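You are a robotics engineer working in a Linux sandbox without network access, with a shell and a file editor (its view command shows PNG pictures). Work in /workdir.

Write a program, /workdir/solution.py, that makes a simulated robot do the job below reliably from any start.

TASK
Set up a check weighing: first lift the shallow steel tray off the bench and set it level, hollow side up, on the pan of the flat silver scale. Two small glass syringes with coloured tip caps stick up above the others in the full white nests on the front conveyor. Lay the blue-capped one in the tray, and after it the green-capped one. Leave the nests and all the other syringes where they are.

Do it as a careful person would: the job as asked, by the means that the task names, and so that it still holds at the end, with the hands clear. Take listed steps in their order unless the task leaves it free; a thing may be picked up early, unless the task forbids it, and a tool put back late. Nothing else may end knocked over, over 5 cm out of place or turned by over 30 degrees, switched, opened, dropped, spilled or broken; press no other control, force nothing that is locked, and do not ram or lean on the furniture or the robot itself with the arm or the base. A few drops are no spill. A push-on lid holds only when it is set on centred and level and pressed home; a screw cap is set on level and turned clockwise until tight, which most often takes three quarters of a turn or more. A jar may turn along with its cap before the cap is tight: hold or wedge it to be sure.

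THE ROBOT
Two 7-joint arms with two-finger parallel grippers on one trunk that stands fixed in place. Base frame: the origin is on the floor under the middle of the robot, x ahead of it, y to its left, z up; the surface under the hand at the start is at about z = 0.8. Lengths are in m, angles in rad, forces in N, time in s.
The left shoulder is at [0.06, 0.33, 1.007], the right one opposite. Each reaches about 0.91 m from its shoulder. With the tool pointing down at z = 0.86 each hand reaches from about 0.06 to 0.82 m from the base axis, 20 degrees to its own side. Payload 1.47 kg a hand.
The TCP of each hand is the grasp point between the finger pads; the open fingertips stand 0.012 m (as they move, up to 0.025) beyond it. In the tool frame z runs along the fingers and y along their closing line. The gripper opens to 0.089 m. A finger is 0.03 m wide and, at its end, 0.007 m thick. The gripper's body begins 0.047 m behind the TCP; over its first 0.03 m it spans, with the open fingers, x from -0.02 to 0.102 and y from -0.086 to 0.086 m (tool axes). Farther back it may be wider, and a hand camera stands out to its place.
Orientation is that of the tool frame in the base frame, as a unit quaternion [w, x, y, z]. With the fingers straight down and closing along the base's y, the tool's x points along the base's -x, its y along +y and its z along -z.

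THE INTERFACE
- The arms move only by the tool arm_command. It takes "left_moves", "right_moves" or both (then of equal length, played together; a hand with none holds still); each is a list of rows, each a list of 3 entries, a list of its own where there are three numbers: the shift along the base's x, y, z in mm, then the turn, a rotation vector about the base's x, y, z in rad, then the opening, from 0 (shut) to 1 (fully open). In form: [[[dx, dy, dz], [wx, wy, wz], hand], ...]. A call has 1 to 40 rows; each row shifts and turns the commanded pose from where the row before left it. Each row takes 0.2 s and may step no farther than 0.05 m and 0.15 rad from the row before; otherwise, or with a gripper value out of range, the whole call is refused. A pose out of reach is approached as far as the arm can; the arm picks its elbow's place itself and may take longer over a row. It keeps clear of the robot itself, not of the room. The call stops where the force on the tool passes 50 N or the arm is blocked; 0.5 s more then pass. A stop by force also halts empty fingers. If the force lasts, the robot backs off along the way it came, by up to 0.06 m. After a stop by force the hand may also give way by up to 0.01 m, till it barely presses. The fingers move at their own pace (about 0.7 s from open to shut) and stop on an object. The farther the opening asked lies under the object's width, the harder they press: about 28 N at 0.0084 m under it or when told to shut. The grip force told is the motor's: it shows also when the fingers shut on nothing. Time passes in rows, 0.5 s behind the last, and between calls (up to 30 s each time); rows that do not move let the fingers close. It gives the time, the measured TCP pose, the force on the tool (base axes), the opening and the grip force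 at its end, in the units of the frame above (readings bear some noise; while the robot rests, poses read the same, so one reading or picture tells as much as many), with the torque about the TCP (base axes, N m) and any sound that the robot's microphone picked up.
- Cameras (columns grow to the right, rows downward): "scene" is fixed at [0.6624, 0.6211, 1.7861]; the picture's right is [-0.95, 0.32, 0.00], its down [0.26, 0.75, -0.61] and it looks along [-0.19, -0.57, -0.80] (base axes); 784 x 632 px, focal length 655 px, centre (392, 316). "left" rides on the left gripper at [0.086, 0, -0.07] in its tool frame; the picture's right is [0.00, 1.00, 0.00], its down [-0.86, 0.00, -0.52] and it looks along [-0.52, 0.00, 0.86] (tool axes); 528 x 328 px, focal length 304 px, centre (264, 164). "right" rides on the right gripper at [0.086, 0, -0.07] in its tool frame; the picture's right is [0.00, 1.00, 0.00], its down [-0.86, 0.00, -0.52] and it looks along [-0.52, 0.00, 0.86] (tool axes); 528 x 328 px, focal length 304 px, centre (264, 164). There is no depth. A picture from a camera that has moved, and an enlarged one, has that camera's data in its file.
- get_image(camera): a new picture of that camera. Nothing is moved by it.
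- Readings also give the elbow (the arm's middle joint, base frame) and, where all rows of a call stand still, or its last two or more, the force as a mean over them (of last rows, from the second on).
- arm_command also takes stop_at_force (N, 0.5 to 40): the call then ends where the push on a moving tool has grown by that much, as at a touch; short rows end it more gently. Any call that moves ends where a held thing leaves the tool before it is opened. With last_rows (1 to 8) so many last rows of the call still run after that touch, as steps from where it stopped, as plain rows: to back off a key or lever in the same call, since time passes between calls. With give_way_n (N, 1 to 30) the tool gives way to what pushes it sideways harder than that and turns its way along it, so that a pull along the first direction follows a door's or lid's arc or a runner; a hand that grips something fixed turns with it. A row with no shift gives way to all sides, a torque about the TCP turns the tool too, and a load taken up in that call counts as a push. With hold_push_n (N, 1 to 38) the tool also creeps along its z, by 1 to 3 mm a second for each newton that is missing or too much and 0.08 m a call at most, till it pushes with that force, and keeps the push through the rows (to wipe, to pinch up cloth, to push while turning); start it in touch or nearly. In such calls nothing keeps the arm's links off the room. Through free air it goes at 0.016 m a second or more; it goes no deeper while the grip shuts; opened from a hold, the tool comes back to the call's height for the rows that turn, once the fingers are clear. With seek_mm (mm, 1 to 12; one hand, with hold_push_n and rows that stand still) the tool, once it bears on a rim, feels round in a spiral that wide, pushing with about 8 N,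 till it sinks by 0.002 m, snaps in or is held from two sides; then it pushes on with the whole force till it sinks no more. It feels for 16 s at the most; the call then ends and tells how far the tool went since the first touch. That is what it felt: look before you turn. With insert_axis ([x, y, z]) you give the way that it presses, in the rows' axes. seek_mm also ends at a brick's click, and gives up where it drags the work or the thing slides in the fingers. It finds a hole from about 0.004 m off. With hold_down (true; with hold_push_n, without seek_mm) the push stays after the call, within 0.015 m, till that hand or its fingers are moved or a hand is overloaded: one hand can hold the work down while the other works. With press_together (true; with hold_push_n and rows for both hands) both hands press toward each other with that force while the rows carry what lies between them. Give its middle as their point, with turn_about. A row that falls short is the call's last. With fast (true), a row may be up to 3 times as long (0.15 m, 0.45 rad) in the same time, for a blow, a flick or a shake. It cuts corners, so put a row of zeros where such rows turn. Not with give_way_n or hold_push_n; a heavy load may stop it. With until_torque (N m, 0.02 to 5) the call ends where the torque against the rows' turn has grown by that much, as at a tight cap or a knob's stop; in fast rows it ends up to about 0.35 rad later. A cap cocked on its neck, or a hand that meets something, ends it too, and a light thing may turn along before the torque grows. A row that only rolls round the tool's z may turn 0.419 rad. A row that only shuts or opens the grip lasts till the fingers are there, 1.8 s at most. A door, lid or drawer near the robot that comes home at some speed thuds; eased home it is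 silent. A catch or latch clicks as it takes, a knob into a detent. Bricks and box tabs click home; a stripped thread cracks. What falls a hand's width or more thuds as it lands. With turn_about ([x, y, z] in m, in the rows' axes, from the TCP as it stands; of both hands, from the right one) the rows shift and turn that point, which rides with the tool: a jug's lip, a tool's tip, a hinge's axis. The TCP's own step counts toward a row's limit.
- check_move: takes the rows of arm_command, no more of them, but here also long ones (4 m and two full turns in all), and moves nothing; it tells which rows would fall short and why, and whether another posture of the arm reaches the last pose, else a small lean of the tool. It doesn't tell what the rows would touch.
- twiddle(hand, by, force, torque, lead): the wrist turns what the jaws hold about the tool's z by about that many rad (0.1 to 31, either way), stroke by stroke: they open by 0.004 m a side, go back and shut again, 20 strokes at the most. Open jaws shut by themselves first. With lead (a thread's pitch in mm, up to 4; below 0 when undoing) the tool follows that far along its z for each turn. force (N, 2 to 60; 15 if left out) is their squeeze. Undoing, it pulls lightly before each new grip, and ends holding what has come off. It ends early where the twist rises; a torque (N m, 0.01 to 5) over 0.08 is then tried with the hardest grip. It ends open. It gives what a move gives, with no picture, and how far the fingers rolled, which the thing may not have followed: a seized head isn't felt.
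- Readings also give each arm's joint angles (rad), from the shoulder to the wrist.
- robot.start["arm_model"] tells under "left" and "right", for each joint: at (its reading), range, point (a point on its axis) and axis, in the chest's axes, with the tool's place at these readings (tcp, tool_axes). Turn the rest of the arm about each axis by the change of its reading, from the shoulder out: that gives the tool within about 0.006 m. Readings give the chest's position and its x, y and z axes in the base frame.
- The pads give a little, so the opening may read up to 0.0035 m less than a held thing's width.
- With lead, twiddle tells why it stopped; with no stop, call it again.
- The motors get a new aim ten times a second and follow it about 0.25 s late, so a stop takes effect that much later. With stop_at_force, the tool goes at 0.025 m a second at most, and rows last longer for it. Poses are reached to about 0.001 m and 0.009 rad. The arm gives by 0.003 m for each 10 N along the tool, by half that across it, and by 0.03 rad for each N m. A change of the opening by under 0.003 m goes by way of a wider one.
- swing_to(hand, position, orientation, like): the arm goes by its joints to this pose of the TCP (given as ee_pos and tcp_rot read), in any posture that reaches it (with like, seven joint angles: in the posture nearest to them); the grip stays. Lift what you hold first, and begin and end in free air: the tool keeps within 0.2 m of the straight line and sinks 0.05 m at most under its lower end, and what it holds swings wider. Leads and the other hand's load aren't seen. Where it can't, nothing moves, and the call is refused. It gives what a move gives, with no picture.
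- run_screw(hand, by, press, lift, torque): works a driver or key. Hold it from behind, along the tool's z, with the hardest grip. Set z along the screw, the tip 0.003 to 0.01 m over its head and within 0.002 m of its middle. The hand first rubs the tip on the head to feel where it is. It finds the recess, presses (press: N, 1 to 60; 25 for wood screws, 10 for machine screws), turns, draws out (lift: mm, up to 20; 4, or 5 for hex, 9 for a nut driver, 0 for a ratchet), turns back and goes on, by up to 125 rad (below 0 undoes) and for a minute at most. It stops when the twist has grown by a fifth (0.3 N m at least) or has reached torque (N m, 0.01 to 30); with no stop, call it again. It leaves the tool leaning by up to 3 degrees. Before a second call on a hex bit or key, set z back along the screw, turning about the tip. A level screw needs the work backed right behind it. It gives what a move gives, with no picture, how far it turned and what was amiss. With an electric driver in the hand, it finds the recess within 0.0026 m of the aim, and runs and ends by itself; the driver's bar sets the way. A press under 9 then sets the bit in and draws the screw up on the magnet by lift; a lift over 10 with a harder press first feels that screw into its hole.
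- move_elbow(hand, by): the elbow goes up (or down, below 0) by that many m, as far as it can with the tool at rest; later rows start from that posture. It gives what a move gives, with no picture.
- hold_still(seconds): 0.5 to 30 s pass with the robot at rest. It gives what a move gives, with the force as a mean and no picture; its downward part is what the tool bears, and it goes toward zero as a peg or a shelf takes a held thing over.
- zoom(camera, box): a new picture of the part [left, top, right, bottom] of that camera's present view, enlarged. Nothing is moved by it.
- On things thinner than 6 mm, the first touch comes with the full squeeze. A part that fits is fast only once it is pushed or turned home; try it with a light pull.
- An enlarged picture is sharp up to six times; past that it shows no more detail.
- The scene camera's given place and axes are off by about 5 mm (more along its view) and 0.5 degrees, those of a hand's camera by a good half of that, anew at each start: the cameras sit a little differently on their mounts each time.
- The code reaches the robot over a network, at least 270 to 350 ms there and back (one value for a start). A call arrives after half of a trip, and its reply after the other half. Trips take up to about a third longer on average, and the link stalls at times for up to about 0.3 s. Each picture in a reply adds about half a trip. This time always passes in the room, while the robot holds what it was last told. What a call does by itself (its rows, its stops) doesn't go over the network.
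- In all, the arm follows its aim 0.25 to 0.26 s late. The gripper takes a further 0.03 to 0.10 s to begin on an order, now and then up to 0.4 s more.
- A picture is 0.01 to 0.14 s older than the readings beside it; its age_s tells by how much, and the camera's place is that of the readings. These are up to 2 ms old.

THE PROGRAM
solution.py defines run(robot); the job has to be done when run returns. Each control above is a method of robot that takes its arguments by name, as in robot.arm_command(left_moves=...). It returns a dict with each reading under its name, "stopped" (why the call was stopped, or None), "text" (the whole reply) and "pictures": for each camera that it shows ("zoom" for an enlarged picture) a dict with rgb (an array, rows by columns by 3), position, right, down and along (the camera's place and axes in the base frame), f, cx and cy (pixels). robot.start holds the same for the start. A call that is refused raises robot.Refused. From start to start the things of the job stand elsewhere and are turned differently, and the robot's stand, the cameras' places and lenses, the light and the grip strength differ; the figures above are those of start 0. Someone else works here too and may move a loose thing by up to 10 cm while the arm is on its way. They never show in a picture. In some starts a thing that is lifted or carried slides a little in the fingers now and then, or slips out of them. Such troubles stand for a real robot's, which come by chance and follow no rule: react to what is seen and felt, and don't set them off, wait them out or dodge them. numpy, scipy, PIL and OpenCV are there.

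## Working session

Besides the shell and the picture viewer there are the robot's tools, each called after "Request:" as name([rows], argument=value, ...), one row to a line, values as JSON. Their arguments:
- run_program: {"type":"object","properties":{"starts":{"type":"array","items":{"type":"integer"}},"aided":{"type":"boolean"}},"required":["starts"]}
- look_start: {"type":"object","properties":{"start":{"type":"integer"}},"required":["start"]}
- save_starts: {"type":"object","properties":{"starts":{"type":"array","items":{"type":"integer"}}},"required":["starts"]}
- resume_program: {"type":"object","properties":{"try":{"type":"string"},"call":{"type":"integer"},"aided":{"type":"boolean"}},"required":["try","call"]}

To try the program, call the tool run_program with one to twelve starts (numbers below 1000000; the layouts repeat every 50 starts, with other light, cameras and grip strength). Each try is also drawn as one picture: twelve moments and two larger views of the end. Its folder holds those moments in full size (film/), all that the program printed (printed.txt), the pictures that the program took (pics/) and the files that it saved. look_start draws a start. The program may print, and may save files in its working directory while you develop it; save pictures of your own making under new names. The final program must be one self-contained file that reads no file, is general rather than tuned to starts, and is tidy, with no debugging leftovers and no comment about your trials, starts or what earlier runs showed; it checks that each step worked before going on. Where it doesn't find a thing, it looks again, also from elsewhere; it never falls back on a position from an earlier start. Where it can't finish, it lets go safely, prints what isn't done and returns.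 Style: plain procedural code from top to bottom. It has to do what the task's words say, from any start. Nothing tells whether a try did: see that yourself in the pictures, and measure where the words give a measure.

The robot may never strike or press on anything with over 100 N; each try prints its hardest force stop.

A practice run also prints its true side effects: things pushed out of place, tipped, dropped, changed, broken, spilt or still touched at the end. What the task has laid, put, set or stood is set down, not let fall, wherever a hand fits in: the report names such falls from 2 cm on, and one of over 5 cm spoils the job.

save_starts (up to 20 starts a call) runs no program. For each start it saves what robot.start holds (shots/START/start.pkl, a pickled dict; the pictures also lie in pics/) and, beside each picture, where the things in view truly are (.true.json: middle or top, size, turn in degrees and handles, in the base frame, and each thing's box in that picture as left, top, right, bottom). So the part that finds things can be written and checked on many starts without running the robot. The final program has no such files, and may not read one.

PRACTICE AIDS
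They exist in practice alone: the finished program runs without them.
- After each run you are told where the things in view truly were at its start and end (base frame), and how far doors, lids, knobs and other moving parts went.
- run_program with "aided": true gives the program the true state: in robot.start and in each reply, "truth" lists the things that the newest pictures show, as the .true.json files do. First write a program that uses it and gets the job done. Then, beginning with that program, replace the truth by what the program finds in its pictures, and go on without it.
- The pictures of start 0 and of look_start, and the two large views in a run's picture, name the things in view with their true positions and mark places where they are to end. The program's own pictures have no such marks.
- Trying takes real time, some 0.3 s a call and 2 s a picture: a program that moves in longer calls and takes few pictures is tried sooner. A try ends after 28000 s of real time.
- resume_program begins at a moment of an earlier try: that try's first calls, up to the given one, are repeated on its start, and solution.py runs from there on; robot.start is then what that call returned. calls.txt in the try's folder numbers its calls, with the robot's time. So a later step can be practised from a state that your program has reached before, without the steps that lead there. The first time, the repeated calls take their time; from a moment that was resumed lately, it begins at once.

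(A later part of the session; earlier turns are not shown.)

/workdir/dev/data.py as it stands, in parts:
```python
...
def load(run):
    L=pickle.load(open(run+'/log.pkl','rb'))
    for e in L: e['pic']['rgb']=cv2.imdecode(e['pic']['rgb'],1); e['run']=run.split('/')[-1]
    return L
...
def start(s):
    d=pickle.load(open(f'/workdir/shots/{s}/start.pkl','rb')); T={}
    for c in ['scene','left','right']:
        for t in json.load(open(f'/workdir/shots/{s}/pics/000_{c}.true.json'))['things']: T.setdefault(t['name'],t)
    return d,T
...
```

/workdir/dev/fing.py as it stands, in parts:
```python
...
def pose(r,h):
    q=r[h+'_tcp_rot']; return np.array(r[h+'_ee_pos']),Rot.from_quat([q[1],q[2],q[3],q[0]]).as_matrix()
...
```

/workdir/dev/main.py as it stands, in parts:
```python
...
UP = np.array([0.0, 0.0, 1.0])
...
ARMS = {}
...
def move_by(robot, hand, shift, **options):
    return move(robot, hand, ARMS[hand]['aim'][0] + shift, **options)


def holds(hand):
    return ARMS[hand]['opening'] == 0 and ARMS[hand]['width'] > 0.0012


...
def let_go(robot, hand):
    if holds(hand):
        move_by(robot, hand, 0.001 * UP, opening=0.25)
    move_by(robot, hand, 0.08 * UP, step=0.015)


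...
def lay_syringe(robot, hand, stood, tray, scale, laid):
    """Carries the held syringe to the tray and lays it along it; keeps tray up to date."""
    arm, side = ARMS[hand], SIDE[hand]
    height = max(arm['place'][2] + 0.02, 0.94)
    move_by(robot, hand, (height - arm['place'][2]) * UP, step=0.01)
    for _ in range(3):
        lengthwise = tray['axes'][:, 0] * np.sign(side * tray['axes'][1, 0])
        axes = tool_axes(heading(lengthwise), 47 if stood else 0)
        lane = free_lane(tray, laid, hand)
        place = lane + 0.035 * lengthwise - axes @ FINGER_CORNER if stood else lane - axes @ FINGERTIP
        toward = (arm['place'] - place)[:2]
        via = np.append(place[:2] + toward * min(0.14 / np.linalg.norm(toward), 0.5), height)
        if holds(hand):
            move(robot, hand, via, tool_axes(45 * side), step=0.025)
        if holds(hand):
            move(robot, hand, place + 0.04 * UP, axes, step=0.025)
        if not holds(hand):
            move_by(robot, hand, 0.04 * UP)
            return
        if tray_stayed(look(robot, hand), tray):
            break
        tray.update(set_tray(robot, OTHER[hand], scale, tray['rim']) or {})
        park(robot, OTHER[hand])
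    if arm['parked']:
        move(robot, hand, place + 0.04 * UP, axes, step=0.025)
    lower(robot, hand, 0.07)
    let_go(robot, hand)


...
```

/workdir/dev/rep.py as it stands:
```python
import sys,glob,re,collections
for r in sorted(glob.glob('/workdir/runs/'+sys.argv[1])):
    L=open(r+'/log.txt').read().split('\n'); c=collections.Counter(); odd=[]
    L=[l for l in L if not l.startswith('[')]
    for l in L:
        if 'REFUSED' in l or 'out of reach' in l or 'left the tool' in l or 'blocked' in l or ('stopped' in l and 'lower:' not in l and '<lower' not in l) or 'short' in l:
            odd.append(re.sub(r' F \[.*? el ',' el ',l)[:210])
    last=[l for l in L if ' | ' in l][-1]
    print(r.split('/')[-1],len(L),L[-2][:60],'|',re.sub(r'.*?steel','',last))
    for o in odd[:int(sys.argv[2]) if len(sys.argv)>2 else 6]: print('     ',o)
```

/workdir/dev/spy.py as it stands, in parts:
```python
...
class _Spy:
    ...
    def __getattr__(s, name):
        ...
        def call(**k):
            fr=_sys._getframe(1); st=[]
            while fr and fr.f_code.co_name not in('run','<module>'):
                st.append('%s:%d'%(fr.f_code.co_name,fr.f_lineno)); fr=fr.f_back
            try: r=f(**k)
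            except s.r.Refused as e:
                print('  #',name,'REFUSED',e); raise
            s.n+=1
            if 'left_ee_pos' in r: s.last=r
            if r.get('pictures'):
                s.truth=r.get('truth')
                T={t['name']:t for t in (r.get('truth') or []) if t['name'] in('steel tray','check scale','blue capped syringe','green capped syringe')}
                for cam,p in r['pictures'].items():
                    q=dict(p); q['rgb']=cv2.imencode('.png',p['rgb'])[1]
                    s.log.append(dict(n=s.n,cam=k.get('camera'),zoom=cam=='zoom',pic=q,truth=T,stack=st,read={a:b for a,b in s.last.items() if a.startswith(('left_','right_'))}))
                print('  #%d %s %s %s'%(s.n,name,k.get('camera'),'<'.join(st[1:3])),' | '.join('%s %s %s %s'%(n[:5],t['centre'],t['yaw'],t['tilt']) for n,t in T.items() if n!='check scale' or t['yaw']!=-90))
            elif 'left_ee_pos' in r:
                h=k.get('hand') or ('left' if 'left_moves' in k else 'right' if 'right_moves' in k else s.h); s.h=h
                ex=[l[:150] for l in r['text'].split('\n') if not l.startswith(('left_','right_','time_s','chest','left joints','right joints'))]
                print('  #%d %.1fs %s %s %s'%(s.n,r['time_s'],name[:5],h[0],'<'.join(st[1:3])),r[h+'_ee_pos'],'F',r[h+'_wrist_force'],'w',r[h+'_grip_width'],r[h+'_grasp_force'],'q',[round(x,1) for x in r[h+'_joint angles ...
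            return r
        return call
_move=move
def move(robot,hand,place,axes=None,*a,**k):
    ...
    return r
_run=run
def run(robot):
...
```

```bash
cd /workdir && python dev/rep.py '011*' && python - <<'EOF'
import glob,re,numpy as np
E=[]
for r in sorted(glob.glob('/workdir/runs/011*')):
    L=open(r+'/log.txt').read().split('\n')
    for i,l in enumerate(L):
        if l.startswith('[err]') and 'touch' not in l:
            e=np.array(eval(re.search(r'(\[[-\d., ]+\]) went',l).group(1)))
            E.append(e)
            if np.linalg.norm(e)>3.3: print(r[-8:],l,L[i-1][:60])
E=np.array(E); print(len(E),E.mean(0),E.std(0),np.abs(E).max(0))
EOF
for s in 8 12; do echo; grep -v '^\[' runs/011_start$s/log.txt | sed -E 's/ F \[[^]]*\]//; s/ q \[.*el [0-9.]+//; s/\| (blue|green).*//' | cut -c1-150 | sed -n 4,66p; done
```

```text
011_start10 86 Done: the tray is on the pan with both syringes in it. |  [0.38, -0.102, 0.827] 89.0 0 | blue  [0.362, -0.132, 0.828] 180.0 86 | green [0.397, -0.075, 0.828] -3.0 86
        #19 36.5s arm_c l move:776<move_by:354 [0.3262, -0.1017, 0.8482] el 1.20 stopped in row 11 (left hand): the force on the tool changed by as much as was asked; the commanded pose now lies on the row's line, as
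        #45 77.6s arm_c r move:776<move_by:354 [0.3613, -0.1459, 0.8498] el 1.30 stopped in row 15 (right hand): the force on the tool changed by as much as was asked; the commanded pose now lies on the row's line, a
        #72 119.4s arm_c l move:776<move_by:354 [0.3997, -0.0597, 0.85] el 1.29 stopped in row 15 (left hand): the force on the tool changed by as much as was asked; the commanded pose now lies on the row's line, as 
011_start12 118 Done: the tray is on the pan with both syringes in it. |  [0.377, -0.15, 0.827] 90.0 0 | blue  [0.36, -0.178, 0.828] -178.0 86 | green [0.396, -0.12, 0.828] 0.0 86
        #19 33.9s arm_c l move:776<<genexpr>:527 [0.3926, 0.1562, 0.8726] el 1.31 stopped in row 8 (left hand): the held thing left the tool; the commanded pose is now the measured one
        #35 62.7s arm_c l move:776<move_by:354 [0.3812, 0.2227, 0.8744] el 1.30 stopped in row 1 (left hand): the held thing left the tool; the commanded pose is now the measured one
        #51 97.4s arm_c l move:776<move_by:354 [0.431, -0.1488, 0.8482] el 1.19 stopped in row 11 (left hand): the force on the tool changed by as much as was asked; the commanded pose now lies on the row's line, as 
        #77 139.9s arm_c r move:776<move_by:354 [0.3595, -0.1924, 0.8499] el 1.30 stopped in row 14 (right hand): the force on the tool changed by as much as was asked; the commanded pose now lies on the row's line, 
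        #104 183.2s arm_c l move:776<move_by:354 [0.3961, -0.1077, 0.85] el 1.28 stopped in row 15 (left hand): the force on the tool changed by as much as was asked; the commanded pose now lies on the row's line, as
011_start13 86 Done: the tray is on the pan with both syringes in it. |  [0.38, -0.148, 0.827] -89.0 0 | blue  [0.362, -0.175, 0.828] -178.0 86 | green [0.396, -0.12, 0.828] -2.0 86
        #19 36.9s arm_c l move:776<move_by:354 [0.3261, -0.1477, 0.849] el 1.26 stopped in row 11 (left hand): the force on the tool changed by as much as was asked; the commanded pose now lies on the row's line, as 
        #45 80.7s arm_c r move:776<move_by:354 [0.3617, -0.1903, 0.8499] el 1.31 stopped in row 15 (right hand): the force on the tool changed by as much as was asked; the commanded pose now lies on the row's line, a
        #72 122.0s arm_c l move:776<move_by:354 [0.3974, -0.1051, 0.85] el 1.28 stopped in row 15 (left hand): the force on the tool changed by as much as was asked; the commanded pose now lies on the row's line, as 
011_start16 86 Done: the tray is on the pan with both syringes in it. |  [0.378, -0.15, 0.827] -89.0 0 | blue  [0.359, -0.181, 0.828] -178.0 86 | green [0.399, -0.124, 0.828] -1.0 86
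        #19 35.9s arm_c l move:776<move_by:354 [0.3249, -0.15, 0.8485] el 1.25 stopped in row 11 (left hand): the force on the tool changed by as much as was asked; the commanded pose now lies on the row's line, as f
        #45 78.9s arm_c r move:776<move_by:354 [0.3597, -0.1946, 0.85] el 1.30 stopped in row 15 (right hand): the force on the tool changed by as much as was asked; the commanded pose now lies on the row's line, as 
        #72 121.5s arm_c l move:776<move_by:354 [0.3972, -0.1079, 0.85] el 1.27 stopped in row 15 (left hand): the force on the tool changed by as much as was asked; the commanded pose now lies on the row's line, as 
011_start6 86 Done: the tray is on the pan with both syringes in it. |  [0.378, -0.1, 0.827] -90.0 0 | blue  [0.359, -0.127, 0.828] -178.0 86 | green [0.399, -0.07, 0.828] -1.0 86
        #19 38.4s arm_c l move:776<move_by:354 [0.4309, -0.0972, 0.8484] el 1.24 stopped in row 11 (left hand): the force on the tool changed by as much as was asked; the commanded pose now lies on the row's line, as
        #45 83.1s arm_c r move:776<move_by:354 [0.3576, -0.1404, 0.85] el 1.30 stopped in row 15 (right hand): the force on the tool changed by as much as was asked; the commanded pose now lies on the row's line, as 
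        #72 123.2s arm_c l move:776<move_by:354 [0.3949, -0.0552, 0.85] el 1.28 stopped in row 15 (left hand): the force on the tool changed by as much as was asked; the commanded pose now lies on the row's line, as 
011_start8 112 Done: the tray is on the pan with both syringes in it. |  [0.379, -0.1, 0.827] -91.0 0 | blue  [0.362, -0.128, 0.828] -180.0 86 | green [0.397, -0.071, 0.828] -2.0 86
        #18 30.6s arm_c l move:776<<genexpr>:527 [0.3421, 0.0962, 0.8738] el 1.30 stopped in row 11 (left hand): the held thing left the tool; the commanded pose is now the measured one
        #45 76.5s arm_c l move:776<move_by:354 [0.3252, -0.0989, 0.8486] el 1.28 stopped in row 11 (left hand): the force on the tool changed by as much as was asked; the commanded pose now lies on the row's line, as
        #71 123.1s arm_c r move:776<move_by:354 [0.3579, -0.143, 0.8502] el 1.30 stopped in row 15 (right hand): the force on the tool changed by as much as was asked; the commanded pose now lies on the row's line, a
        #98 166.2s arm_c l move:776<move_by:354 [0.3963, -0.0569, 0.8507] el 1.29 stopped in row 15 (left hand): the force on the tool changed by as much as was asked; the commanded pose now lies on the row's line, a
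_start10 [err] r True [2.8, -0.8, 1.7] went [-140, 4, -97]    #43 73.2s arm_c r move:776<lay_syringe:671 [0.363, -0.1463
_start12 [err] l True [-0.4, 3.6, -2.3] went [13, -292, -73]    #2 4.9s arm_c l move:776<view:415 [0.3684, -0.1236, 1.043]
_start12 [err] l False [-38.5, 304.8, -0.9] went [50, -394, 0]    #19 33.9s arm_c l move:776<<genexpr>:527 [0.3926, 0.1562, 
_start12 [err] l False [-1.1, 1.8, -79.1] went [0, 0, 80]    #35 62.7s arm_c l move:776<move_by:354 [0.3812, 0.2227, 0.
_start13 [err] r True [-3.5, 1.2, 0.8] went [32, -295, -50]    #1 2.3s arm_c r move:776<park:377 [0.3965, -0.4288, 1.1208
_start13 [err] l True [2.3, -1.9, -1.6] went [-13, 69, 0]    #57 98.0s arm_c l move:776<move_by:354 [0.5937, 0.2231, 1.
_start13 [err] l True [3.4, 0.8, 1.4] went [16, -99, 0]    #61 103.1s arm_c l move:776<grip_syringe:618 [0.6756, 0.07
_start13 [err] l True [2.9, 1.3, -2.0] went [18, 53, -52]    #63 105.3s arm_c l move:776<grip_syringe:618 [0.6931, 0.12
_start16 [err] r True [-3.0, -1.6, -1.1] went [-227, 7, 0]    #42 71.4s arm_c r move:776<lay_syringe:669 [0.4971, -0.199
1_start8 [err] l False [18.4, 195.6, 0.3] went [-30, -335, 0]    #18 30.6s arm_c l move:776<<genexpr>:527 [0.3421, 0.0962, 
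329 [-0.06899696  1.6775076  -0.39148936] [ 2.52989648 19.9200296   4.44067144] [ 38.5 304.8  79.1]

  #4 8.6s arm_c l move:776<view:415 [0.4244, 0.1831, 1.1333] w 0.0888 0.1
  #5 get_image left view:416<find_tray:445 steel [0.427, 0.187, 0.809] -154.0 0 
  #6 11.6s arm_c l move:776<view:415 [0.4561, 0.2071, 1.0134] w 0.0888 0.1
  #7 get_image left view:416<find_tray:452 steel [0.427, 0.187, 0.809] -154.0 0 
  #8 get_image left find_tray:457<set_tray:544 steel [0.427, 0.187, 0.809] -154.0 0 
  #9 15.1s arm_c l move:776<grip_tray:497 [0.4028, 0.2348, 0.9405] w 0.0357 0.0
  #10 get_image left grip_tray:499<set_tray:553 steel [0.427, 0.187, 0.809] -154.0 0 
  #11 19.7s arm_c l move:776<grip_tray:501 [0.4021, 0.236, 0.86] w 0.0357 0.2
  #12 get_image left grip_tray:499<set_tray:553 steel [0.427, 0.187, 0.809] -154.0 0 
  #13 22.5s arm_c l move:776<grip_tray:501 [0.4026, 0.2355, 0.8297] w 0.0357 0.0
  #14 get_image left grip_tray:505<set_tray:553 steel [0.427, 0.187, 0.809] -154.0 0 
  #15 24.5s arm_c l move:776<move_by:354 [0.4027, 0.2355, 0.83] w 0.0029 26.0
  #16 25.9s arm_c l move:776<<genexpr>:527 [0.4028, 0.2352, 0.8736] w 0.0029 25.3
  #17 27.6s arm_c l move:776<<genexpr>:527 [0.3552, 0.2347, 0.8739] w 0.0029 25.0
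  #18 30.6s arm_c l move:776<<genexpr>:527 [0.3421, 0.0962, 0.8738] w 0.0001 22.9 stopped in row 11 (left hand): the held thing left the tool; the com
  #19 32.6s arm_c l move:776<move_by:354 [0.3427, 0.098, 0.9528] w 0.0001 22.3
  #20 34.9s arm_c l move:776<view:415 [0.4195, 0.075, 1.0151] w 0.0889 0.0
  #21 get_image left view:416<find_tray:445 steel [0.377, 0.123, 0.809] -139.0 0 
  #22 37.0s arm_c l move:776<view:415 [0.4103, 0.1324, 1.0157] w 0.0889 0.0
  #23 get_image left view:416<find_tray:452 steel [0.377, 0.123, 0.809] -139.0 0 
  #24 get_image left find_tray:457<set_tray:544 steel [0.377, 0.123, 0.809] -139.0 0 
  #25 40.6s arm_c l move:776<grip_tray:497 [0.3409, 0.1637, 0.9415] w 0.0353 0.0
  #26 get_image left grip_tray:499<set_tray:553 steel [0.377, 0.123, 0.809] -139.0 0 
  #27 45.2s arm_c l move:776<grip_tray:501 [0.3414, 0.1654, 0.8598] w 0.0353 0.1
  #28 get_image left grip_tray:499<set_tray:553 steel [0.471, 0.104, 0.809] -141.0 0 
  #29 47.8s arm_c l move:776<move_by:354 [0.3415, 0.165, 0.9621] w 0.0353 0.0
  #30 49.8s arm_c l move:776<view:415 [0.4111, 0.133, 1.0156] w 0.0888 0.0
  #31 get_image left view:416<find_tray:445 steel [0.471, 0.104, 0.809] -141.0 0 
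  #32 52.5s arm_c l move:776<view:415 [0.4919, 0.1328, 1.0141] w 0.0888 0.1
  #33 get_image left view:416<find_tray:452 steel [0.471, 0.104, 0.809] -141.0 0 
  #34 get_image left find_tray:457<set_tray:544 steel [0.471, 0.104, 0.809] -141.0 0 
  #35 56.1s arm_c l move:776<grip_tray:497 [0.4371, 0.1459, 0.9414] w 0.0353 0.1
  #36 get_image left grip_tray:499<set_tray:553 steel [0.471, 0.104, 0.809] -141.0 0 
  #37 60.6s arm_c l move:776<grip_tray:501 [0.4369, 0.1475, 0.8606] w 0.0353 0.1
  #38 get_image left grip_tray:499<set_tray:553 steel [0.471, 0.104, 0.809] -141.0 0 
  #39 63.5s arm_c l move:776<grip_tray:501 [0.4371, 0.1463, 0.8302] w 0.0353 0.1
  #40 get_image left grip_tray:505<set_tray:553 steel [0.471, 0.104, 0.809] -141.0 0 
  #41 65.5s arm_c l move:776<move_by:354 [0.4372, 0.1462, 0.8304] w 0.0026 25.6
  #42 66.9s arm_c l move:776<<genexpr>:527 [0.4373, 0.1456, 0.8731] w 0.0026 25.4
  #43 69.2s arm_c l move:776<<genexpr>:527 [0.344, 0.1462, 0.8734] w 0.0026 25.3
  #44 73.4s arm_c l move:776<<genexpr>:527 [0.3242, -0.0993, 0.8739] w 0.0026 25.7
  #45 76.5s arm_c l move:776<move_by:354 [0.3252, -0.0989, 0.8486] w 0.0026 25.6 stopped in row 11 (left hand): the force on the tool changed by as mu
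  #46 78.0s arm_c l move:776<move_by:354 [0.3248, -0.0988, 0.8495] w 0.0222 0.0
  #47 80.1s arm_c l move:776<move_by:354 [0.3259, -0.0982, 0.9294] w 0.0222 0.0
  #48 82.9s arm_c l move:776<view:415 [0.4072, -0.0761, 1.0157] w 0.0888 0.0
  #49 get_image left view:416<find_tray:445 steel [0.378, -0.099, 0.827] -91.0 0 
  #50 get_image left find_tray:457<set_tray:544 steel [0.378, -0.099, 0.827] -91.0 0 
  #51 85.5s arm_c l move:776<move_by:354 [0.4063, -0.076, 1.0391] w 0.0888 0.1
  #52 89.8s arm_c l move:776<park:377 [0.3986, 0.4298, 1.1204] w 0.0888 0.0
  #53 92.2s swing r view:411<stereo_view:421 [0.5494, -0.2212, 1.1206] w 0.0888 0.1
  #54 93.7s arm_c r move:776<view:415 [0.6023, -0.1554, 1.1472] w 0.0888 0.1
  #55 get_image right view:416<stereo_view:421 steel [0.378, -0.099, 0.827] -91.0 0 
  #56 96.3s arm_c r move:776<move_by:354 [0.5934, -0.2245, 1.148] w 0.0888 0.1
  #57 get_image right stereo_view:423<find_cap:579 steel [0.378, -0.099, 0.827] -91.0 0 
  #58 99.6s arm_c r move:776<grip_syringe:618 [0.6768, -0.0929, 1.0235] w 0.0355 0.1
  #59 get_image right grip_syringe:619<put_syringe:692 steel [0.378, -0.099, 0.827] -91.0 0 
  #60 102.5s arm_c r move:776<grip_syringe:618 [0.6583, -0.191, 1.0249] w 0.0355 0.1
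  #61 get_image right grip_syringe:619<put_syringe:692 steel [0.378, -0.099, 0.827] -91.0 0 
  #62 105.3s arm_c r move:776<grip_syringe:618 [0.6895, -0.1495, 0.9758] w 0.0355 0.1
  #63 get_image right grip_syringe:619<put_syringe:692 steel [0.378, -0.099, 0.827] -91.0 0 
  #64 108.1s arm_c r move:776<grip_syringe:629 [0.7233, -0.155, 0.9661] w 0.0355 0.0
  #65 110.3s arm_c r move:776<move_by:354 [0.7237, -0.1562, 0.965] w 0.0154 0.1
  #66 111.5s arm_c r move:776<move_by:354 [0.7237, -0.1562, 0.9652] w 0.0109 28.4

  #4 8.1s arm_c l move:776<view:415 [0.4236, 0.1848, 1.1359] w 0.0889 0.1
  #5 get_image left view:416<find_tray:445 steel [0.319, 0.192, 0.809] 177.0 0 
  #6 11.2s arm_c l move:776<view:415 [0.3545, 0.2032, 1.0149] w 0.0889 0.0
  #7 get_image left view:416<find_tray:452 steel [0.319, 0.192, 0.809] 177.0 0 
  #8 get_image left find_tray:457<set_tray:544 steel [0.319, 0.192, 0.809] 177.0 0 
  #9 16.0s arm_c l move:776<move:336 [0.3538, 0.2034, 1.0146] w 0.0889 0.0
  #10 19.4s arm_c l move:776<grip_tray:497 [0.3225, 0.2455, 0.941] w 0.0354 0.1
  #11 get_image left grip_tray:499<set_tray:553 steel [0.319, 0.192, 0.809] 177.0 0 
  #12 23.9s arm_c l move:776<grip_tray:501 [0.3225, 0.2444, 0.8597] w 0.0354 0.0
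  #13 get_image left grip_tray:499<set_tray:553 steel [0.319, 0.192, 0.809] 177.0 0 
  #14 26.6s arm_c l move:776<grip_tray:501 [0.3219, 0.2452, 0.831] w 0.0354 0.1
  #15 get_image left grip_tray:505<set_tray:553 steel [0.319, 0.192, 0.809] 177.0 0 
  #16 28.5s arm_c l move:776<move_by:354 [0.3217, 0.2452, 0.8299] w 0.0027 25.4
  #17 30.0s arm_c l move:776<<genexpr>:527 [0.3223, 0.2455, 0.8747] w 0.0027 24.9
  #18 31.6s arm_c l move:776<<genexpr>:527 [0.3811, 0.244, 0.8728] w 0.0027 25.1
  #19 33.9s arm_c l move:776<<genexpr>:527 [0.3926, 0.1562, 0.8726] w 0.0 23.0 stopped in row 8 (left hand): the held thing left the tool; the command
  #20 35.9s arm_c l move:776<move_by:354 [0.3931, 0.1569, 0.9544] w 0.0 22.9
  #21 41.1s arm_c l move:776<view:415 [0.4082, 0.1166, 1.0138] w 0.0889 0.1
  #22 get_image left view:416<find_tray:445 steel [0.376, 0.168, 0.809] 172.0 0 
  #23 43.2s arm_c l move:776<view:415 [0.4072, 0.1768, 1.0142] w 0.0889 0.0
  #24 get_image left view:416<find_tray:452 steel [0.376, 0.168, 0.809] 172.0 0 
  #25 get_image left find_tray:457<set_tray:544 steel [0.376, 0.168, 0.809] 172.0 0 
  #26 47.8s arm_c l move:776<move:336 [0.4084, 0.176, 1.0145] w 0.0889 0.1
  #27 51.2s arm_c l move:776<grip_tray:497 [0.3822, 0.2222, 0.9406] w 0.0355 0.0
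  #28 get_image left grip_tray:499<set_tray:553 steel [0.376, 0.168, 0.809] 172.0 0 
  #29 55.7s arm_c l move:776<grip_tray:501 [0.3816, 0.2218, 0.8604] w 0.0355 0.1
  #30 get_image left grip_tray:499<set_tray:553 steel [0.376, 0.168, 0.809] 172.0 0 
  #31 58.5s arm_c l move:776<grip_tray:501 [0.382, 0.2216, 0.8301] w 0.0355 0.0
  #32 get_image left grip_tray:505<set_tray:553 steel [0.376, 0.168, 0.809] 172.0 0 
  #33 60.3s arm_c l move:776<move_by:354 [0.3819, 0.2217, 0.8302] w 0.0026 25.2
  #34 61.7s arm_c l move:776<<genexpr>:527 [0.3808, 0.2227, 0.8736] w 0.0 22.3
  #35 62.7s arm_c l move:776<move_by:354 [0.3812, 0.2227, 0.8744] w 0.0 22.6 stopped in row 1 (left hand): the held thing left the tool; the commanded
  #36 65.9s arm_c l move:776<move:336 [0.3813, 0.2226, 0.8742] w 0.0 22.9
  #37 69.1s arm_c l move:776<view:415 [0.4092, 0.1815, 1.0136] w 0.0888 0.1
  #38 get_image left view:416<find_tray:445 steel [0.376, 0.17, 0.809] 173.0 0 
  #39 get_image left find_tray:457<set_tray:544 steel [0.376, 0.17, 0.809] 173.0 0 
  #40 73.9s arm_c l move:776<move:336 [0.4083, 0.1819, 1.0142] w 0.0888 0.1
  #41 77.1s arm_c l move:776<grip_tray:497 [0.3824, 0.2234, 0.94] w 0.0357 0.0
  #42 get_image left grip_tray:499<set_tray:553 steel [0.376, 0.17, 0.809] 173.0 0 
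  #43 81.6s arm_c l move:776<grip_tray:501 [0.382, 0.2235, 0.8604] w 0.0357 0.0
  #44 get_image left grip_tray:499<set_tray:553 steel [0.376, 0.17, 0.809] 173.0 0 
  #45 84.3s arm_c l move:776<grip_tray:501 [0.3822, 0.2221, 0.8299] w 0.0357 0.0
  #46 get_image left grip_tray:505<set_tray:553 steel [0.376, 0.17, 0.809] 173.0 0 
  #47 86.2s arm_c l move:776<move_by:354 [0.3824, 0.2221, 0.8302] w 0.0028 25.2
  #48 87.6s arm_c l move:776<<genexpr>:527 [0.3815, 0.2225, 0.8729] w 0.0028 25.4
  #49 88.7s arm_c l move:776<<genexpr>:527 [0.3843, 0.2216, 0.8725] w 0.0028 25.4
  #50 94.5s arm_c l move:776<<genexpr>:527 [0.4329, -0.15, 0.8715] w 0.0028 25.6
  #51 97.4s arm_c l move:776<move_by:354 [0.431, -0.1488, 0.8482] w 0.0028 25.4 stopped in row 11 (left hand): the force on the tool changed by as muc
  #52 98.4s arm_c l move:776<move_by:354 [0.4311, -0.149, 0.8492] w 0.0222 0.0
  #53 100.6s arm_c l move:776<move_by:354 [0.4315, -0.1498, 0.9306] w 0.0222 0.1
  #54 103.1s arm_c l move:776<view:415 [0.4035, -0.1234, 1.0169] w 0.0889 0.0
  #55 get_image left view:416<find_tray:445 steel [0.378, -0.15, 0.827] 91.0 0 
  #56 get_image left find_tray:457<set_tray:544 steel [0.378, -0.15, 0.827] 91.0 0 
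  #57 105.8s arm_c l move:776<move_by:354 [0.4026, -0.1232, 1.0396] w 0.0889 0.0
  #58 109.4s arm_c l move:776<park:377 [0.4001, 0.4289, 1.1197] w 0.0889 0.1
  #59 111.8s swing r view:411<stereo_view:421 [0.5497, -0.2222, 1.1201] w 0.0889 0.0
  #60 113.3s arm_c r move:776<view:415 [0.6053, -0.1581, 1.1481] w 0.0889 0.1
  #61 get_image right view:416<stereo_view:421 steel [0.378, -0.15, 0.827] 91.0 0 
  #62 115.8s arm_c r move:776<move_by:354 [0.5919, -0.2244, 1.1472] w 0.0889 0.0
  #63 get_image right stereo_view:423<find_cap:579 steel [0.378, -0.15, 0.827] 91.0 0 
  #64 119.5s arm_c r move:776<grip_syringe:618 [0.6836, -0.1439, 1.0236] w 0.0355 0.0
  #65 get_image right grip_syringe:619<put_syringe:692 steel [0.378, -0.15, 0.827] 91.0 0 
  #66 121.6s arm_c r move:776<grip_syringe:618 [0.6555, -0.2395, 1.0229] w 0.0355 0.1
```

```bash
cd /workdir/dev && python - <<'EOF'
s=open('main.py').read()
s=s.replace("""    if holds(hand):
        move_by(robot, hand, 0.001 * UP, opening=0.25)
    move_by(robot, hand, 0.08 * UP, step=0.015)
""","""    move_by(robot, hand, 0.001 * UP, opening=0.25)
    move_by(robot, hand, 0.08 * UP, step=0.015)
""")
s=s.replace("""        if not holds(hand):
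            move_by(robot, hand, 0.04 * UP)
            return
""","""        if not holds(hand):
            let_go(robot, hand)
            return
""")
open('main.py','w').write(s)
s=open('spy.py').read()
i=s.index('_move=move'); j=s.index('_run=run')
s=s[:i]+s[j:]
s=s.replace("st[1:3]","[x for x in st if not x.startswith(('move','<gen'))][:2]").replace("'<'.join([x for x in st if not x.startswith(('move','<gen'))][:2])),' | '","'<'.join(st[1:3])),' | '")
open('spy.py','w').write(s)
EOF
cat > fault.py <<'EOF'

# ---- development only: lets go in mid-carry to exercise the recovery code ----
_move=move; _F={'n':0,'f':None}
def move(robot,hand,place,axes=None,*a,**k):
    if _F['f'] is None:
        t=[t for t in robot.start['truth'] if t['name']=='steel tray'][0]['centre']
        _F['f']=FAULTS[min(FAULTS,key=lambda k:np.hypot(k[0]-t[0],k[1]-t[1]))]
    what,nth,frac=_F['f']
    arm=ARMS[hand]
    kind=None if not holds(hand) or np.linalg.norm(place-arm['aim'][0])<0.0015 else 'tray' if arm['width']<0.006 else {'left':'green','right':'blue'}[hand]
    if kind==what:
        _F['n']+=1
        if _F['n']==nth:
            axes=arm['aim'][1] if axes is None else axes
            if what=='tray': frac=(frac+place[1]-arm['aim'][0][1])/(place[1]-arm['aim'][0][1])
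            part=Rotation.from_rotvec(frac*Rotation.from_matrix(axes@arm['aim'][1].T).as_rotvec()).as_matrix()@arm['aim'][1]
            _move(robot,hand,arm['aim'][0]+frac*(place-arm['aim'][0]),part,*a,**k)
            print('FAULT',_F['f'])
            _move(robot,hand,arm['aim'][0],opening=0.5); _move(robot,hand,arm['aim'][0],opening=0)
            return False
    return _move(robot,hand,place,axes,*a,**k)
EOF
cat > mk.py <<'EOF'
import sys,json
F=eval(sys.argv[1]); D={}
for s,f in F.items():
    T={}
    for c in('scene','left','right'):
        for t in json.load(open(f'/workdir/shots/{s%50}/pics/000_{c}.true.json'))['things']: T.setdefault(t['name'],t)
    D[tuple(T['steel tray']['centre'][:2])]=f
open('/workdir/solution.py','w').write(open('/workdir/dev/main.py').read()+'\nFAULTS=%r\n'%D+open('/workdir/dev/fault.py').read()+open('/workdir/dev/spy.py').read())
EOF
cat > show.sh <<'EOF'
grep -v '^\[' /workdir/runs/$1/log.txt | sed -E 's/ q \[.*el [0-9.]+//; s/the commanded pose.*//; s/get_image/img/; s/arm_c //' | sed -n "$2p" | cut -c1-${3:-175}
EOF
ls ../shots | tr '\n' ' '; python mk.py "{0:('tray',3,0.11),2:('tray',3,0.065),3:('blue',2,0.9),7:('green',2,0.7)}" && python -c "import ast;ast.parse(open('../solution.py').read())"
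```

```text
0 1 10 11 12 13 14 15 16 17 18 19 2 20 21 22 23 24 25 26 27 28 29 3 30 31 32 33 34 35 36 37 38 39 4 5 6 7 8 9 
```

Request:
run_program(starts=[0,2,3,7], aided=true)

```text
start 0: the program ran to its end; ended at 174 s after 101 calls; force stops 0; side effects: none; picture: runs/012_start0/film.png
truly, at the start (base frame, m): steel tray middle [0.349, 0.256, 0.809], turned -126.0 degrees; check scale pan top [0.378, -0.15, 0.818], turned -90.0 degrees; blue capped syringe middle [0.741, -0.209, 0.948], turned -90.0 degrees; green capped syringe middle [0.741, 0.134, 0.948], turned -90.0 degrees; front left syringe nest middle [0.826, 0.075, 0.906], turned -90.0 degrees; front right syringe nest middle [0.826, -0.235, 0.906], turned -90.0 degrees; grey capped syringe middle [0.575, 0.195, 0.837], turned -90.0 degrees; check scale middle [0.36, -0.15, 0.809], turned -90.0 degrees; red pot lid middle [0.565, -0.23, 0.879], turned -90.0 degrees; blue sample rack middle [0.575, 0.22, 0.817], turned -90.0 degrees; check scale tare button middle [0.274, -0.205, 0.819], slid to -0.0 (shut 0.0, open 0.002); reject pot middle [0.565, -0.23, 0.841], turned -90.0 degrees; green pot lid middle [0.575, -0.33, 0.879], turned -90.0 degrees
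truly, at the end (base frame, m): steel tray middle [0.377, -0.149, 0.827], turned -90.0 degrees; check scale pan top [0.378, -0.15, 0.818], turned -90.0 degrees; blue capped syringe middle [0.357, -0.178, 0.828], turned -179.0 degrees; green capped syringe middle [0.392, -0.122, 0.828], turned -3.0 degrees; front left syringe nest middle [0.826, 0.074, 0.906], turned -90.0 degrees; front right syringe nest middle [0.826, -0.235, 0.906], turned -90.0 degrees; green pot lid middle [0.575, -0.33, 0.879], turned -90.0 degrees; red emergency stop button middle [0.407, -0.695, 0.907], slid to 0.0 (shut 0.0, open 0.007); quality sample pot middle [0.575, -0.33, 0.841], turned -90.0 degrees; red pot lid middle [0.565, -0.23, 0.879], turned -90.0 degrees; row lifter switch middle [0.312, -0.695, 0.888], turned to 45.0 degrees (shut -45.0, open 45.0); reject pot middle [0.565, -0.23, 0.841], turned -90.0 degrees; check scale tare button middle [0.274, -0.205, 0.819], slid to -0.0 (shut 0.0, open 0.002); grey capped syringe middle [0.575, 0.195, 0.837], turned -90.0 degrees; blue sample rack middle [0.575, 0.22, 0.817], turned -90.0 degrees; check scale middle [0.36, -0.15, 0.809], turned -90.0 degrees
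truly, parts that move: check scale tare button slides from 0 (shut) to 2 (open) mm: -0 at the start, -0 to -0 on the way, -0 at the end; red emergency stop button slides from 0 (shut) to 7 (open) mm: 0 at the start, 0 to 0 on the way, 0 at the end; row lifter switch turns from -45 (shut) to 45 (open) degrees: 45 at the start, 45 to 45 on the way, 45 at the end
FAULT ('tray', 3, 0.11) / Done: the tray is on the pan with both syringes in it.

start 2: the program ran to its end; ended at 172 s after 103 calls; force stops 0; side effects: none; picture: runs/012_start2/film.png
truly, at the start (base frame, m): steel tray middle [0.404, 0.084, 0.809], turned 44.0 degrees; check scale pan top [0.378, -0.15, 0.818], turned -90.0 degrees; blue capped syringe middle [0.741, -0.209, 0.948], turned -90.0 degrees; green capped syringe middle [0.741, 0.134, 0.948], turned -90.0 degrees; front left syringe nest middle [0.826, 0.074, 0.906], turned -90.0 degrees; front right syringe nest middle [0.826, -0.235, 0.906], turned -90.0 degrees; check scale middle [0.36, -0.15, 0.809], turned -90.0 degrees; check scale tare button middle [0.274, -0.205, 0.819], slid to -0.0 (shut 0.0, open 0.002); red pot lid middle [0.565, -0.23, 0.879], turned -90.0 degrees; reject pot middle [0.565, -0.23, 0.841], turned -90.0 degrees; green pot lid middle [0.575, -0.33, 0.879], turned -90.0 degrees; quality sample pot middle [0.575, -0.33, 0.841], turned -90.0 degrees; grey capped syringe middle [0.575, 0.195, 0.837], turned -90.0 degrees; blue sample rack middle [0.575, 0.22, 0.817], turned -90.0 degrees; syringe middle [0.733, -0.158, 0.884], turned -90.0 degrees; syringe middle [0.733, -0.192, 0.884], turned -90.0 degrees
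truly, at the end (base frame, m): steel tray middle [0.38, -0.151, 0.827], turned 91.0 degrees; check scale pan top [0.378, -0.15, 0.818], turned -90.0 degrees; blue capped syringe middle [0.362, -0.18, 0.828], turned -178.0 degrees; green capped syringe middle [0.396, -0.122, 0.828], turned -3.0 degrees; front left syringe nest middle [0.826, 0.074, 0.906], turned -90.0 degrees; front right syringe nest middle [0.826, -0.235, 0.906], turned -90.0 degrees; green pot lid middle [0.575, -0.33, 0.879], turned -90.0 degrees; red emergency stop button middle [0.407, -0.695, 0.907], slid to 0.0 (shut 0.0, open 0.007); quality sample pot middle [0.575, -0.33, 0.841], turned -90.0 degrees; red pot lid middle [0.565, -0.23, 0.879], turned -90.0 degrees; row lifter switch middle [0.312, -0.695, 0.888], turned to 45.0 degrees (shut -45.0, open 45.0); reject pot middle [0.565, -0.23, 0.841], turned -90.0 degrees; check scale tare button middle [0.274, -0.205, 0.819], slid to -0.0 (shut 0.0, open 0.002); grey capped syringe middle [0.575, 0.195, 0.837], turned -90.0 degrees; blue sample rack middle [0.575, 0.22, 0.817], turned -90.0 degrees; check scale middle [0.36, -0.15, 0.809], turned -90.0 degrees
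truly, parts that move: check scale tare button slides from 0 (shut) to 2 (open) mm: -0 at the start, -0 to -0 on the way, -0 at the end; red emergency stop button slides from 0 (shut) to 7 (open) mm: 0 at the start, 0 to 0 on the way, 0 at the end; row lifter switch turns from -45 (shut) to 45 (open) degrees: 45 at the start, 45 to 45 on the way, 45 at the end; blue reset button slides from 0 (shut) to 4 (open) mm: -0 at the start, -0 to -0 on the way, -0 at the end
FAULT ('tray', 3, 0.065) / Done: the tray is on the pan with both syringes in it.

start 3: the program ran to its end; ended at 172 s after 104 calls; force stops 0; side effects: none; picture: runs/012_start3/film.png
truly, at the start (base frame, m): steel tray middle [0.402, 0.132, 0.809], turned 98.0 degrees; check scale pan top [0.378, -0.15, 0.818], turned -90.0 degrees; blue capped syringe middle [0.741, -0.209, 0.948], turned -90.0 degrees; green capped syringe middle [0.741, 0.134, 0.948], turned -90.0 degrees; front left syringe nest middle [0.826, 0.075, 0.906], turned -90.0 degrees; front right syringe nest middle [0.826, -0.235, 0.906], turned -90.0 degrees; check scale middle [0.36, -0.15, 0.809], turned -90.0 degrees; red pot lid middle [0.565, -0.23, 0.879], turned -90.0 degrees; check scale tare button middle [0.274, -0.205, 0.819], slid to -0.0 (shut 0.0, open 0.002); reject pot middle [0.565, -0.23, 0.841], turned -90.0 degrees; green pot lid middle [0.575, -0.33, 0.879], turned -90.0 degrees; quality sample pot middle [0.575, -0.33, 0.841], turned -90.0 degrees; grey capped syringe middle [0.575, 0.195, 0.837], turned -90.0 degrees; syringe middle [0.733, -0.158, 0.884], turned -90.0 degrees; syringe middle [0.733, -0.192, 0.884], turned -90.0 degrees; blue sample rack middle [0.575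, 0.22, 0.817], turned -90.0 degrees
truly, at the end (base frame, m): steel tray middle [0.375, -0.151, 0.827], turned 90.0 degrees; check scale pan top [0.378, -0.15, 0.818], turned -90.0 degrees; blue capped syringe middle [0.354, -0.174, 0.828], turned 176.0 degrees; green capped syringe middle [0.393, -0.121, 0.828], turned -2.0 degrees; front left syringe nest middle [0.826, 0.074, 0.906], turned -90.0 degrees; front right syringe nest middle [0.826, -0.235, 0.906], turned -90.0 degrees; green pot lid middle [0.575, -0.33, 0.879], turned -90.0 degrees; red emergency stop button middle [0.407, -0.695, 0.907], slid to 0.0 (shut 0.0, open 0.007); quality sample pot middle [0.575, -0.33, 0.841], turned -90.0 degrees; red pot lid middle [0.565, -0.23, 0.879], turned -90.0 degrees; row lifter switch middle [0.312, -0.695, 0.888], turned to 45.0 degrees (shut -45.0, open 45.0); reject pot middle [0.565, -0.23, 0.841], turned -90.0 degrees; check scale tare button middle [0.274, -0.205, 0.819], slid to -0.0 (shut 0.0, open 0.002); grey capped syringe middle [0.575, 0.195, 0.837], turned -90.0 degrees; blue sample rack middle [0.575, 0.22, 0.817], turned -90.0 degrees; check scale middle [0.36, -0.15, 0.809], turned -90.0 degrees
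truly, parts that move: check scale tare button slides from 0 (shut) to 2 (open) mm: -0 at the start, -0 to -0 on the way, -0 at the end; red emergency stop button slides from 0 (shut) to 7 (open) mm: 0 at the start, 0 to 0 on the way, 0 at the end; row lifter switch turns from -45 (shut) to 45 (open) degrees: 45 at the start, 45 to 45 on the way, 45 at the end; blue reset button slides from 0 (shut) to 4 (open) mm: -0 at the start, -0 to -0 on the way, -0 at the end
FAULT ('blue', 2, 0.9) / Done: the tray is on the pan with both syringes in it.

start 7: the program ran to its end; ended at 208 s after 115 calls; force stops 0; side effects: none; picture: runs/012_start7/film.png
truly, at the start (base frame, m): steel tray middle [0.497, 0.04, 0.809], turned -178.0 degrees; check scale pan top [0.428, -0.15, 0.818], turned -90.0 degrees; blue capped syringe middle [0.791, -0.209, 0.948], turned -90.0 degrees; green capped syringe middle [0.791, 0.134, 0.948], turned -90.0 degrees; front left syringe nest middle [0.876, 0.074, 0.906], turned -90.0 degrees; front right syringe nest middle [0.876, -0.235, 0.906], turned -90.0 degrees; grey capped syringe middle [0.625, 0.195, 0.837], turned -90.0 degrees; check scale tare button middle [0.324, -0.205, 0.819], slid to -0.0 (shut 0.0, open 0.002); check scale middle [0.41, -0.15, 0.809], turned -90.0 degrees; blue sample rack middle [0.625, 0.22, 0.817], turned -90.0 degrees; red pot lid middle [0.615, -0.23, 0.879], turned -90.0 degrees; green pot lid middle [0.625, -0.33, 0.879], turned -90.0 degrees; reject pot middle [0.615, -0.23, 0.841], turned -90.0 degrees; syringe middle [0.783, 0.152, 0.884], turned -90.0 degrees; syringe middle [0.783, 0.117, 0.884], turned -90.0 degrees; syringe middle [0.793, 0.135, 0.884],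 turned -90.0 degrees
truly, at the end (base frame, m): steel tray middle [0.428, -0.146, 0.827], turned -89.0 degrees; check scale pan top [0.428, -0.15, 0.818], turned -90.0 degrees; blue capped syringe middle [0.408, -0.175, 0.828], turned -178.0 degrees; green capped syringe middle [0.446, -0.124, 0.828], turned -12.0 degrees; front left syringe nest middle [0.876, 0.074, 0.906], turned -90.0 degrees; front right syringe nest middle [0.876, -0.235, 0.906], turned -90.0 degrees; green pot lid middle [0.625, -0.33, 0.879], turned -90.0 degrees; red emergency stop button middle [0.457, -0.695, 0.907], slid to 0.0 (shut 0.0, open 0.007); row lifter switch middle [0.362, -0.695, 0.888], turned to 45.0 degrees (shut -45.0, open 45.0); quality sample pot middle [0.625, -0.33, 0.841], turned -90.0 degrees; red pot lid middle [0.615, -0.23, 0.879], turned -90.0 degrees; check scale tare button middle [0.324, -0.205, 0.819], slid to -0.0 (shut 0.0, open 0.002); reject pot middle [0.615, -0.23, 0.841], turned -90.0 degrees; check scale middle [0.41, -0.15, 0.809], turned -90.0 degrees; nest stops switch middle [0.362, -0.785, 0.888], turned to -45.0 degrees (shut -45.0, open 45.0); blue reset button middle [0.455, -0.785, 0.885], slid to -0.0 (shut 0.0, open 0.004)
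truly, parts that move: check scale tare button slides from 0 (shut) to 2 (open) mm: -0 at the start, -0 to -0 on the way, -0 at the end; red emergency stop button slides from 0 (shut) to 7 (open) mm: 0 at the start, 0 to 0 on the way, 0 at the end; row lifter switch turns from -45 (shut) to 45 (open) degrees: 45 at the start, 45 to 45 on the way, 45 at the end; nest stops switch turns from -45 (shut) to 45 (open) degrees: -45 at the start, -45 to -45 on the way, -45 at the end; blue reset button slides from 0 (shut) to 4 (open) mm: -0 at the start, -0 to -0 on the way, -0 at the end
FAULT ('green', 2, 0.7) / Done: the tray is on the pan with both syringes in it.
```

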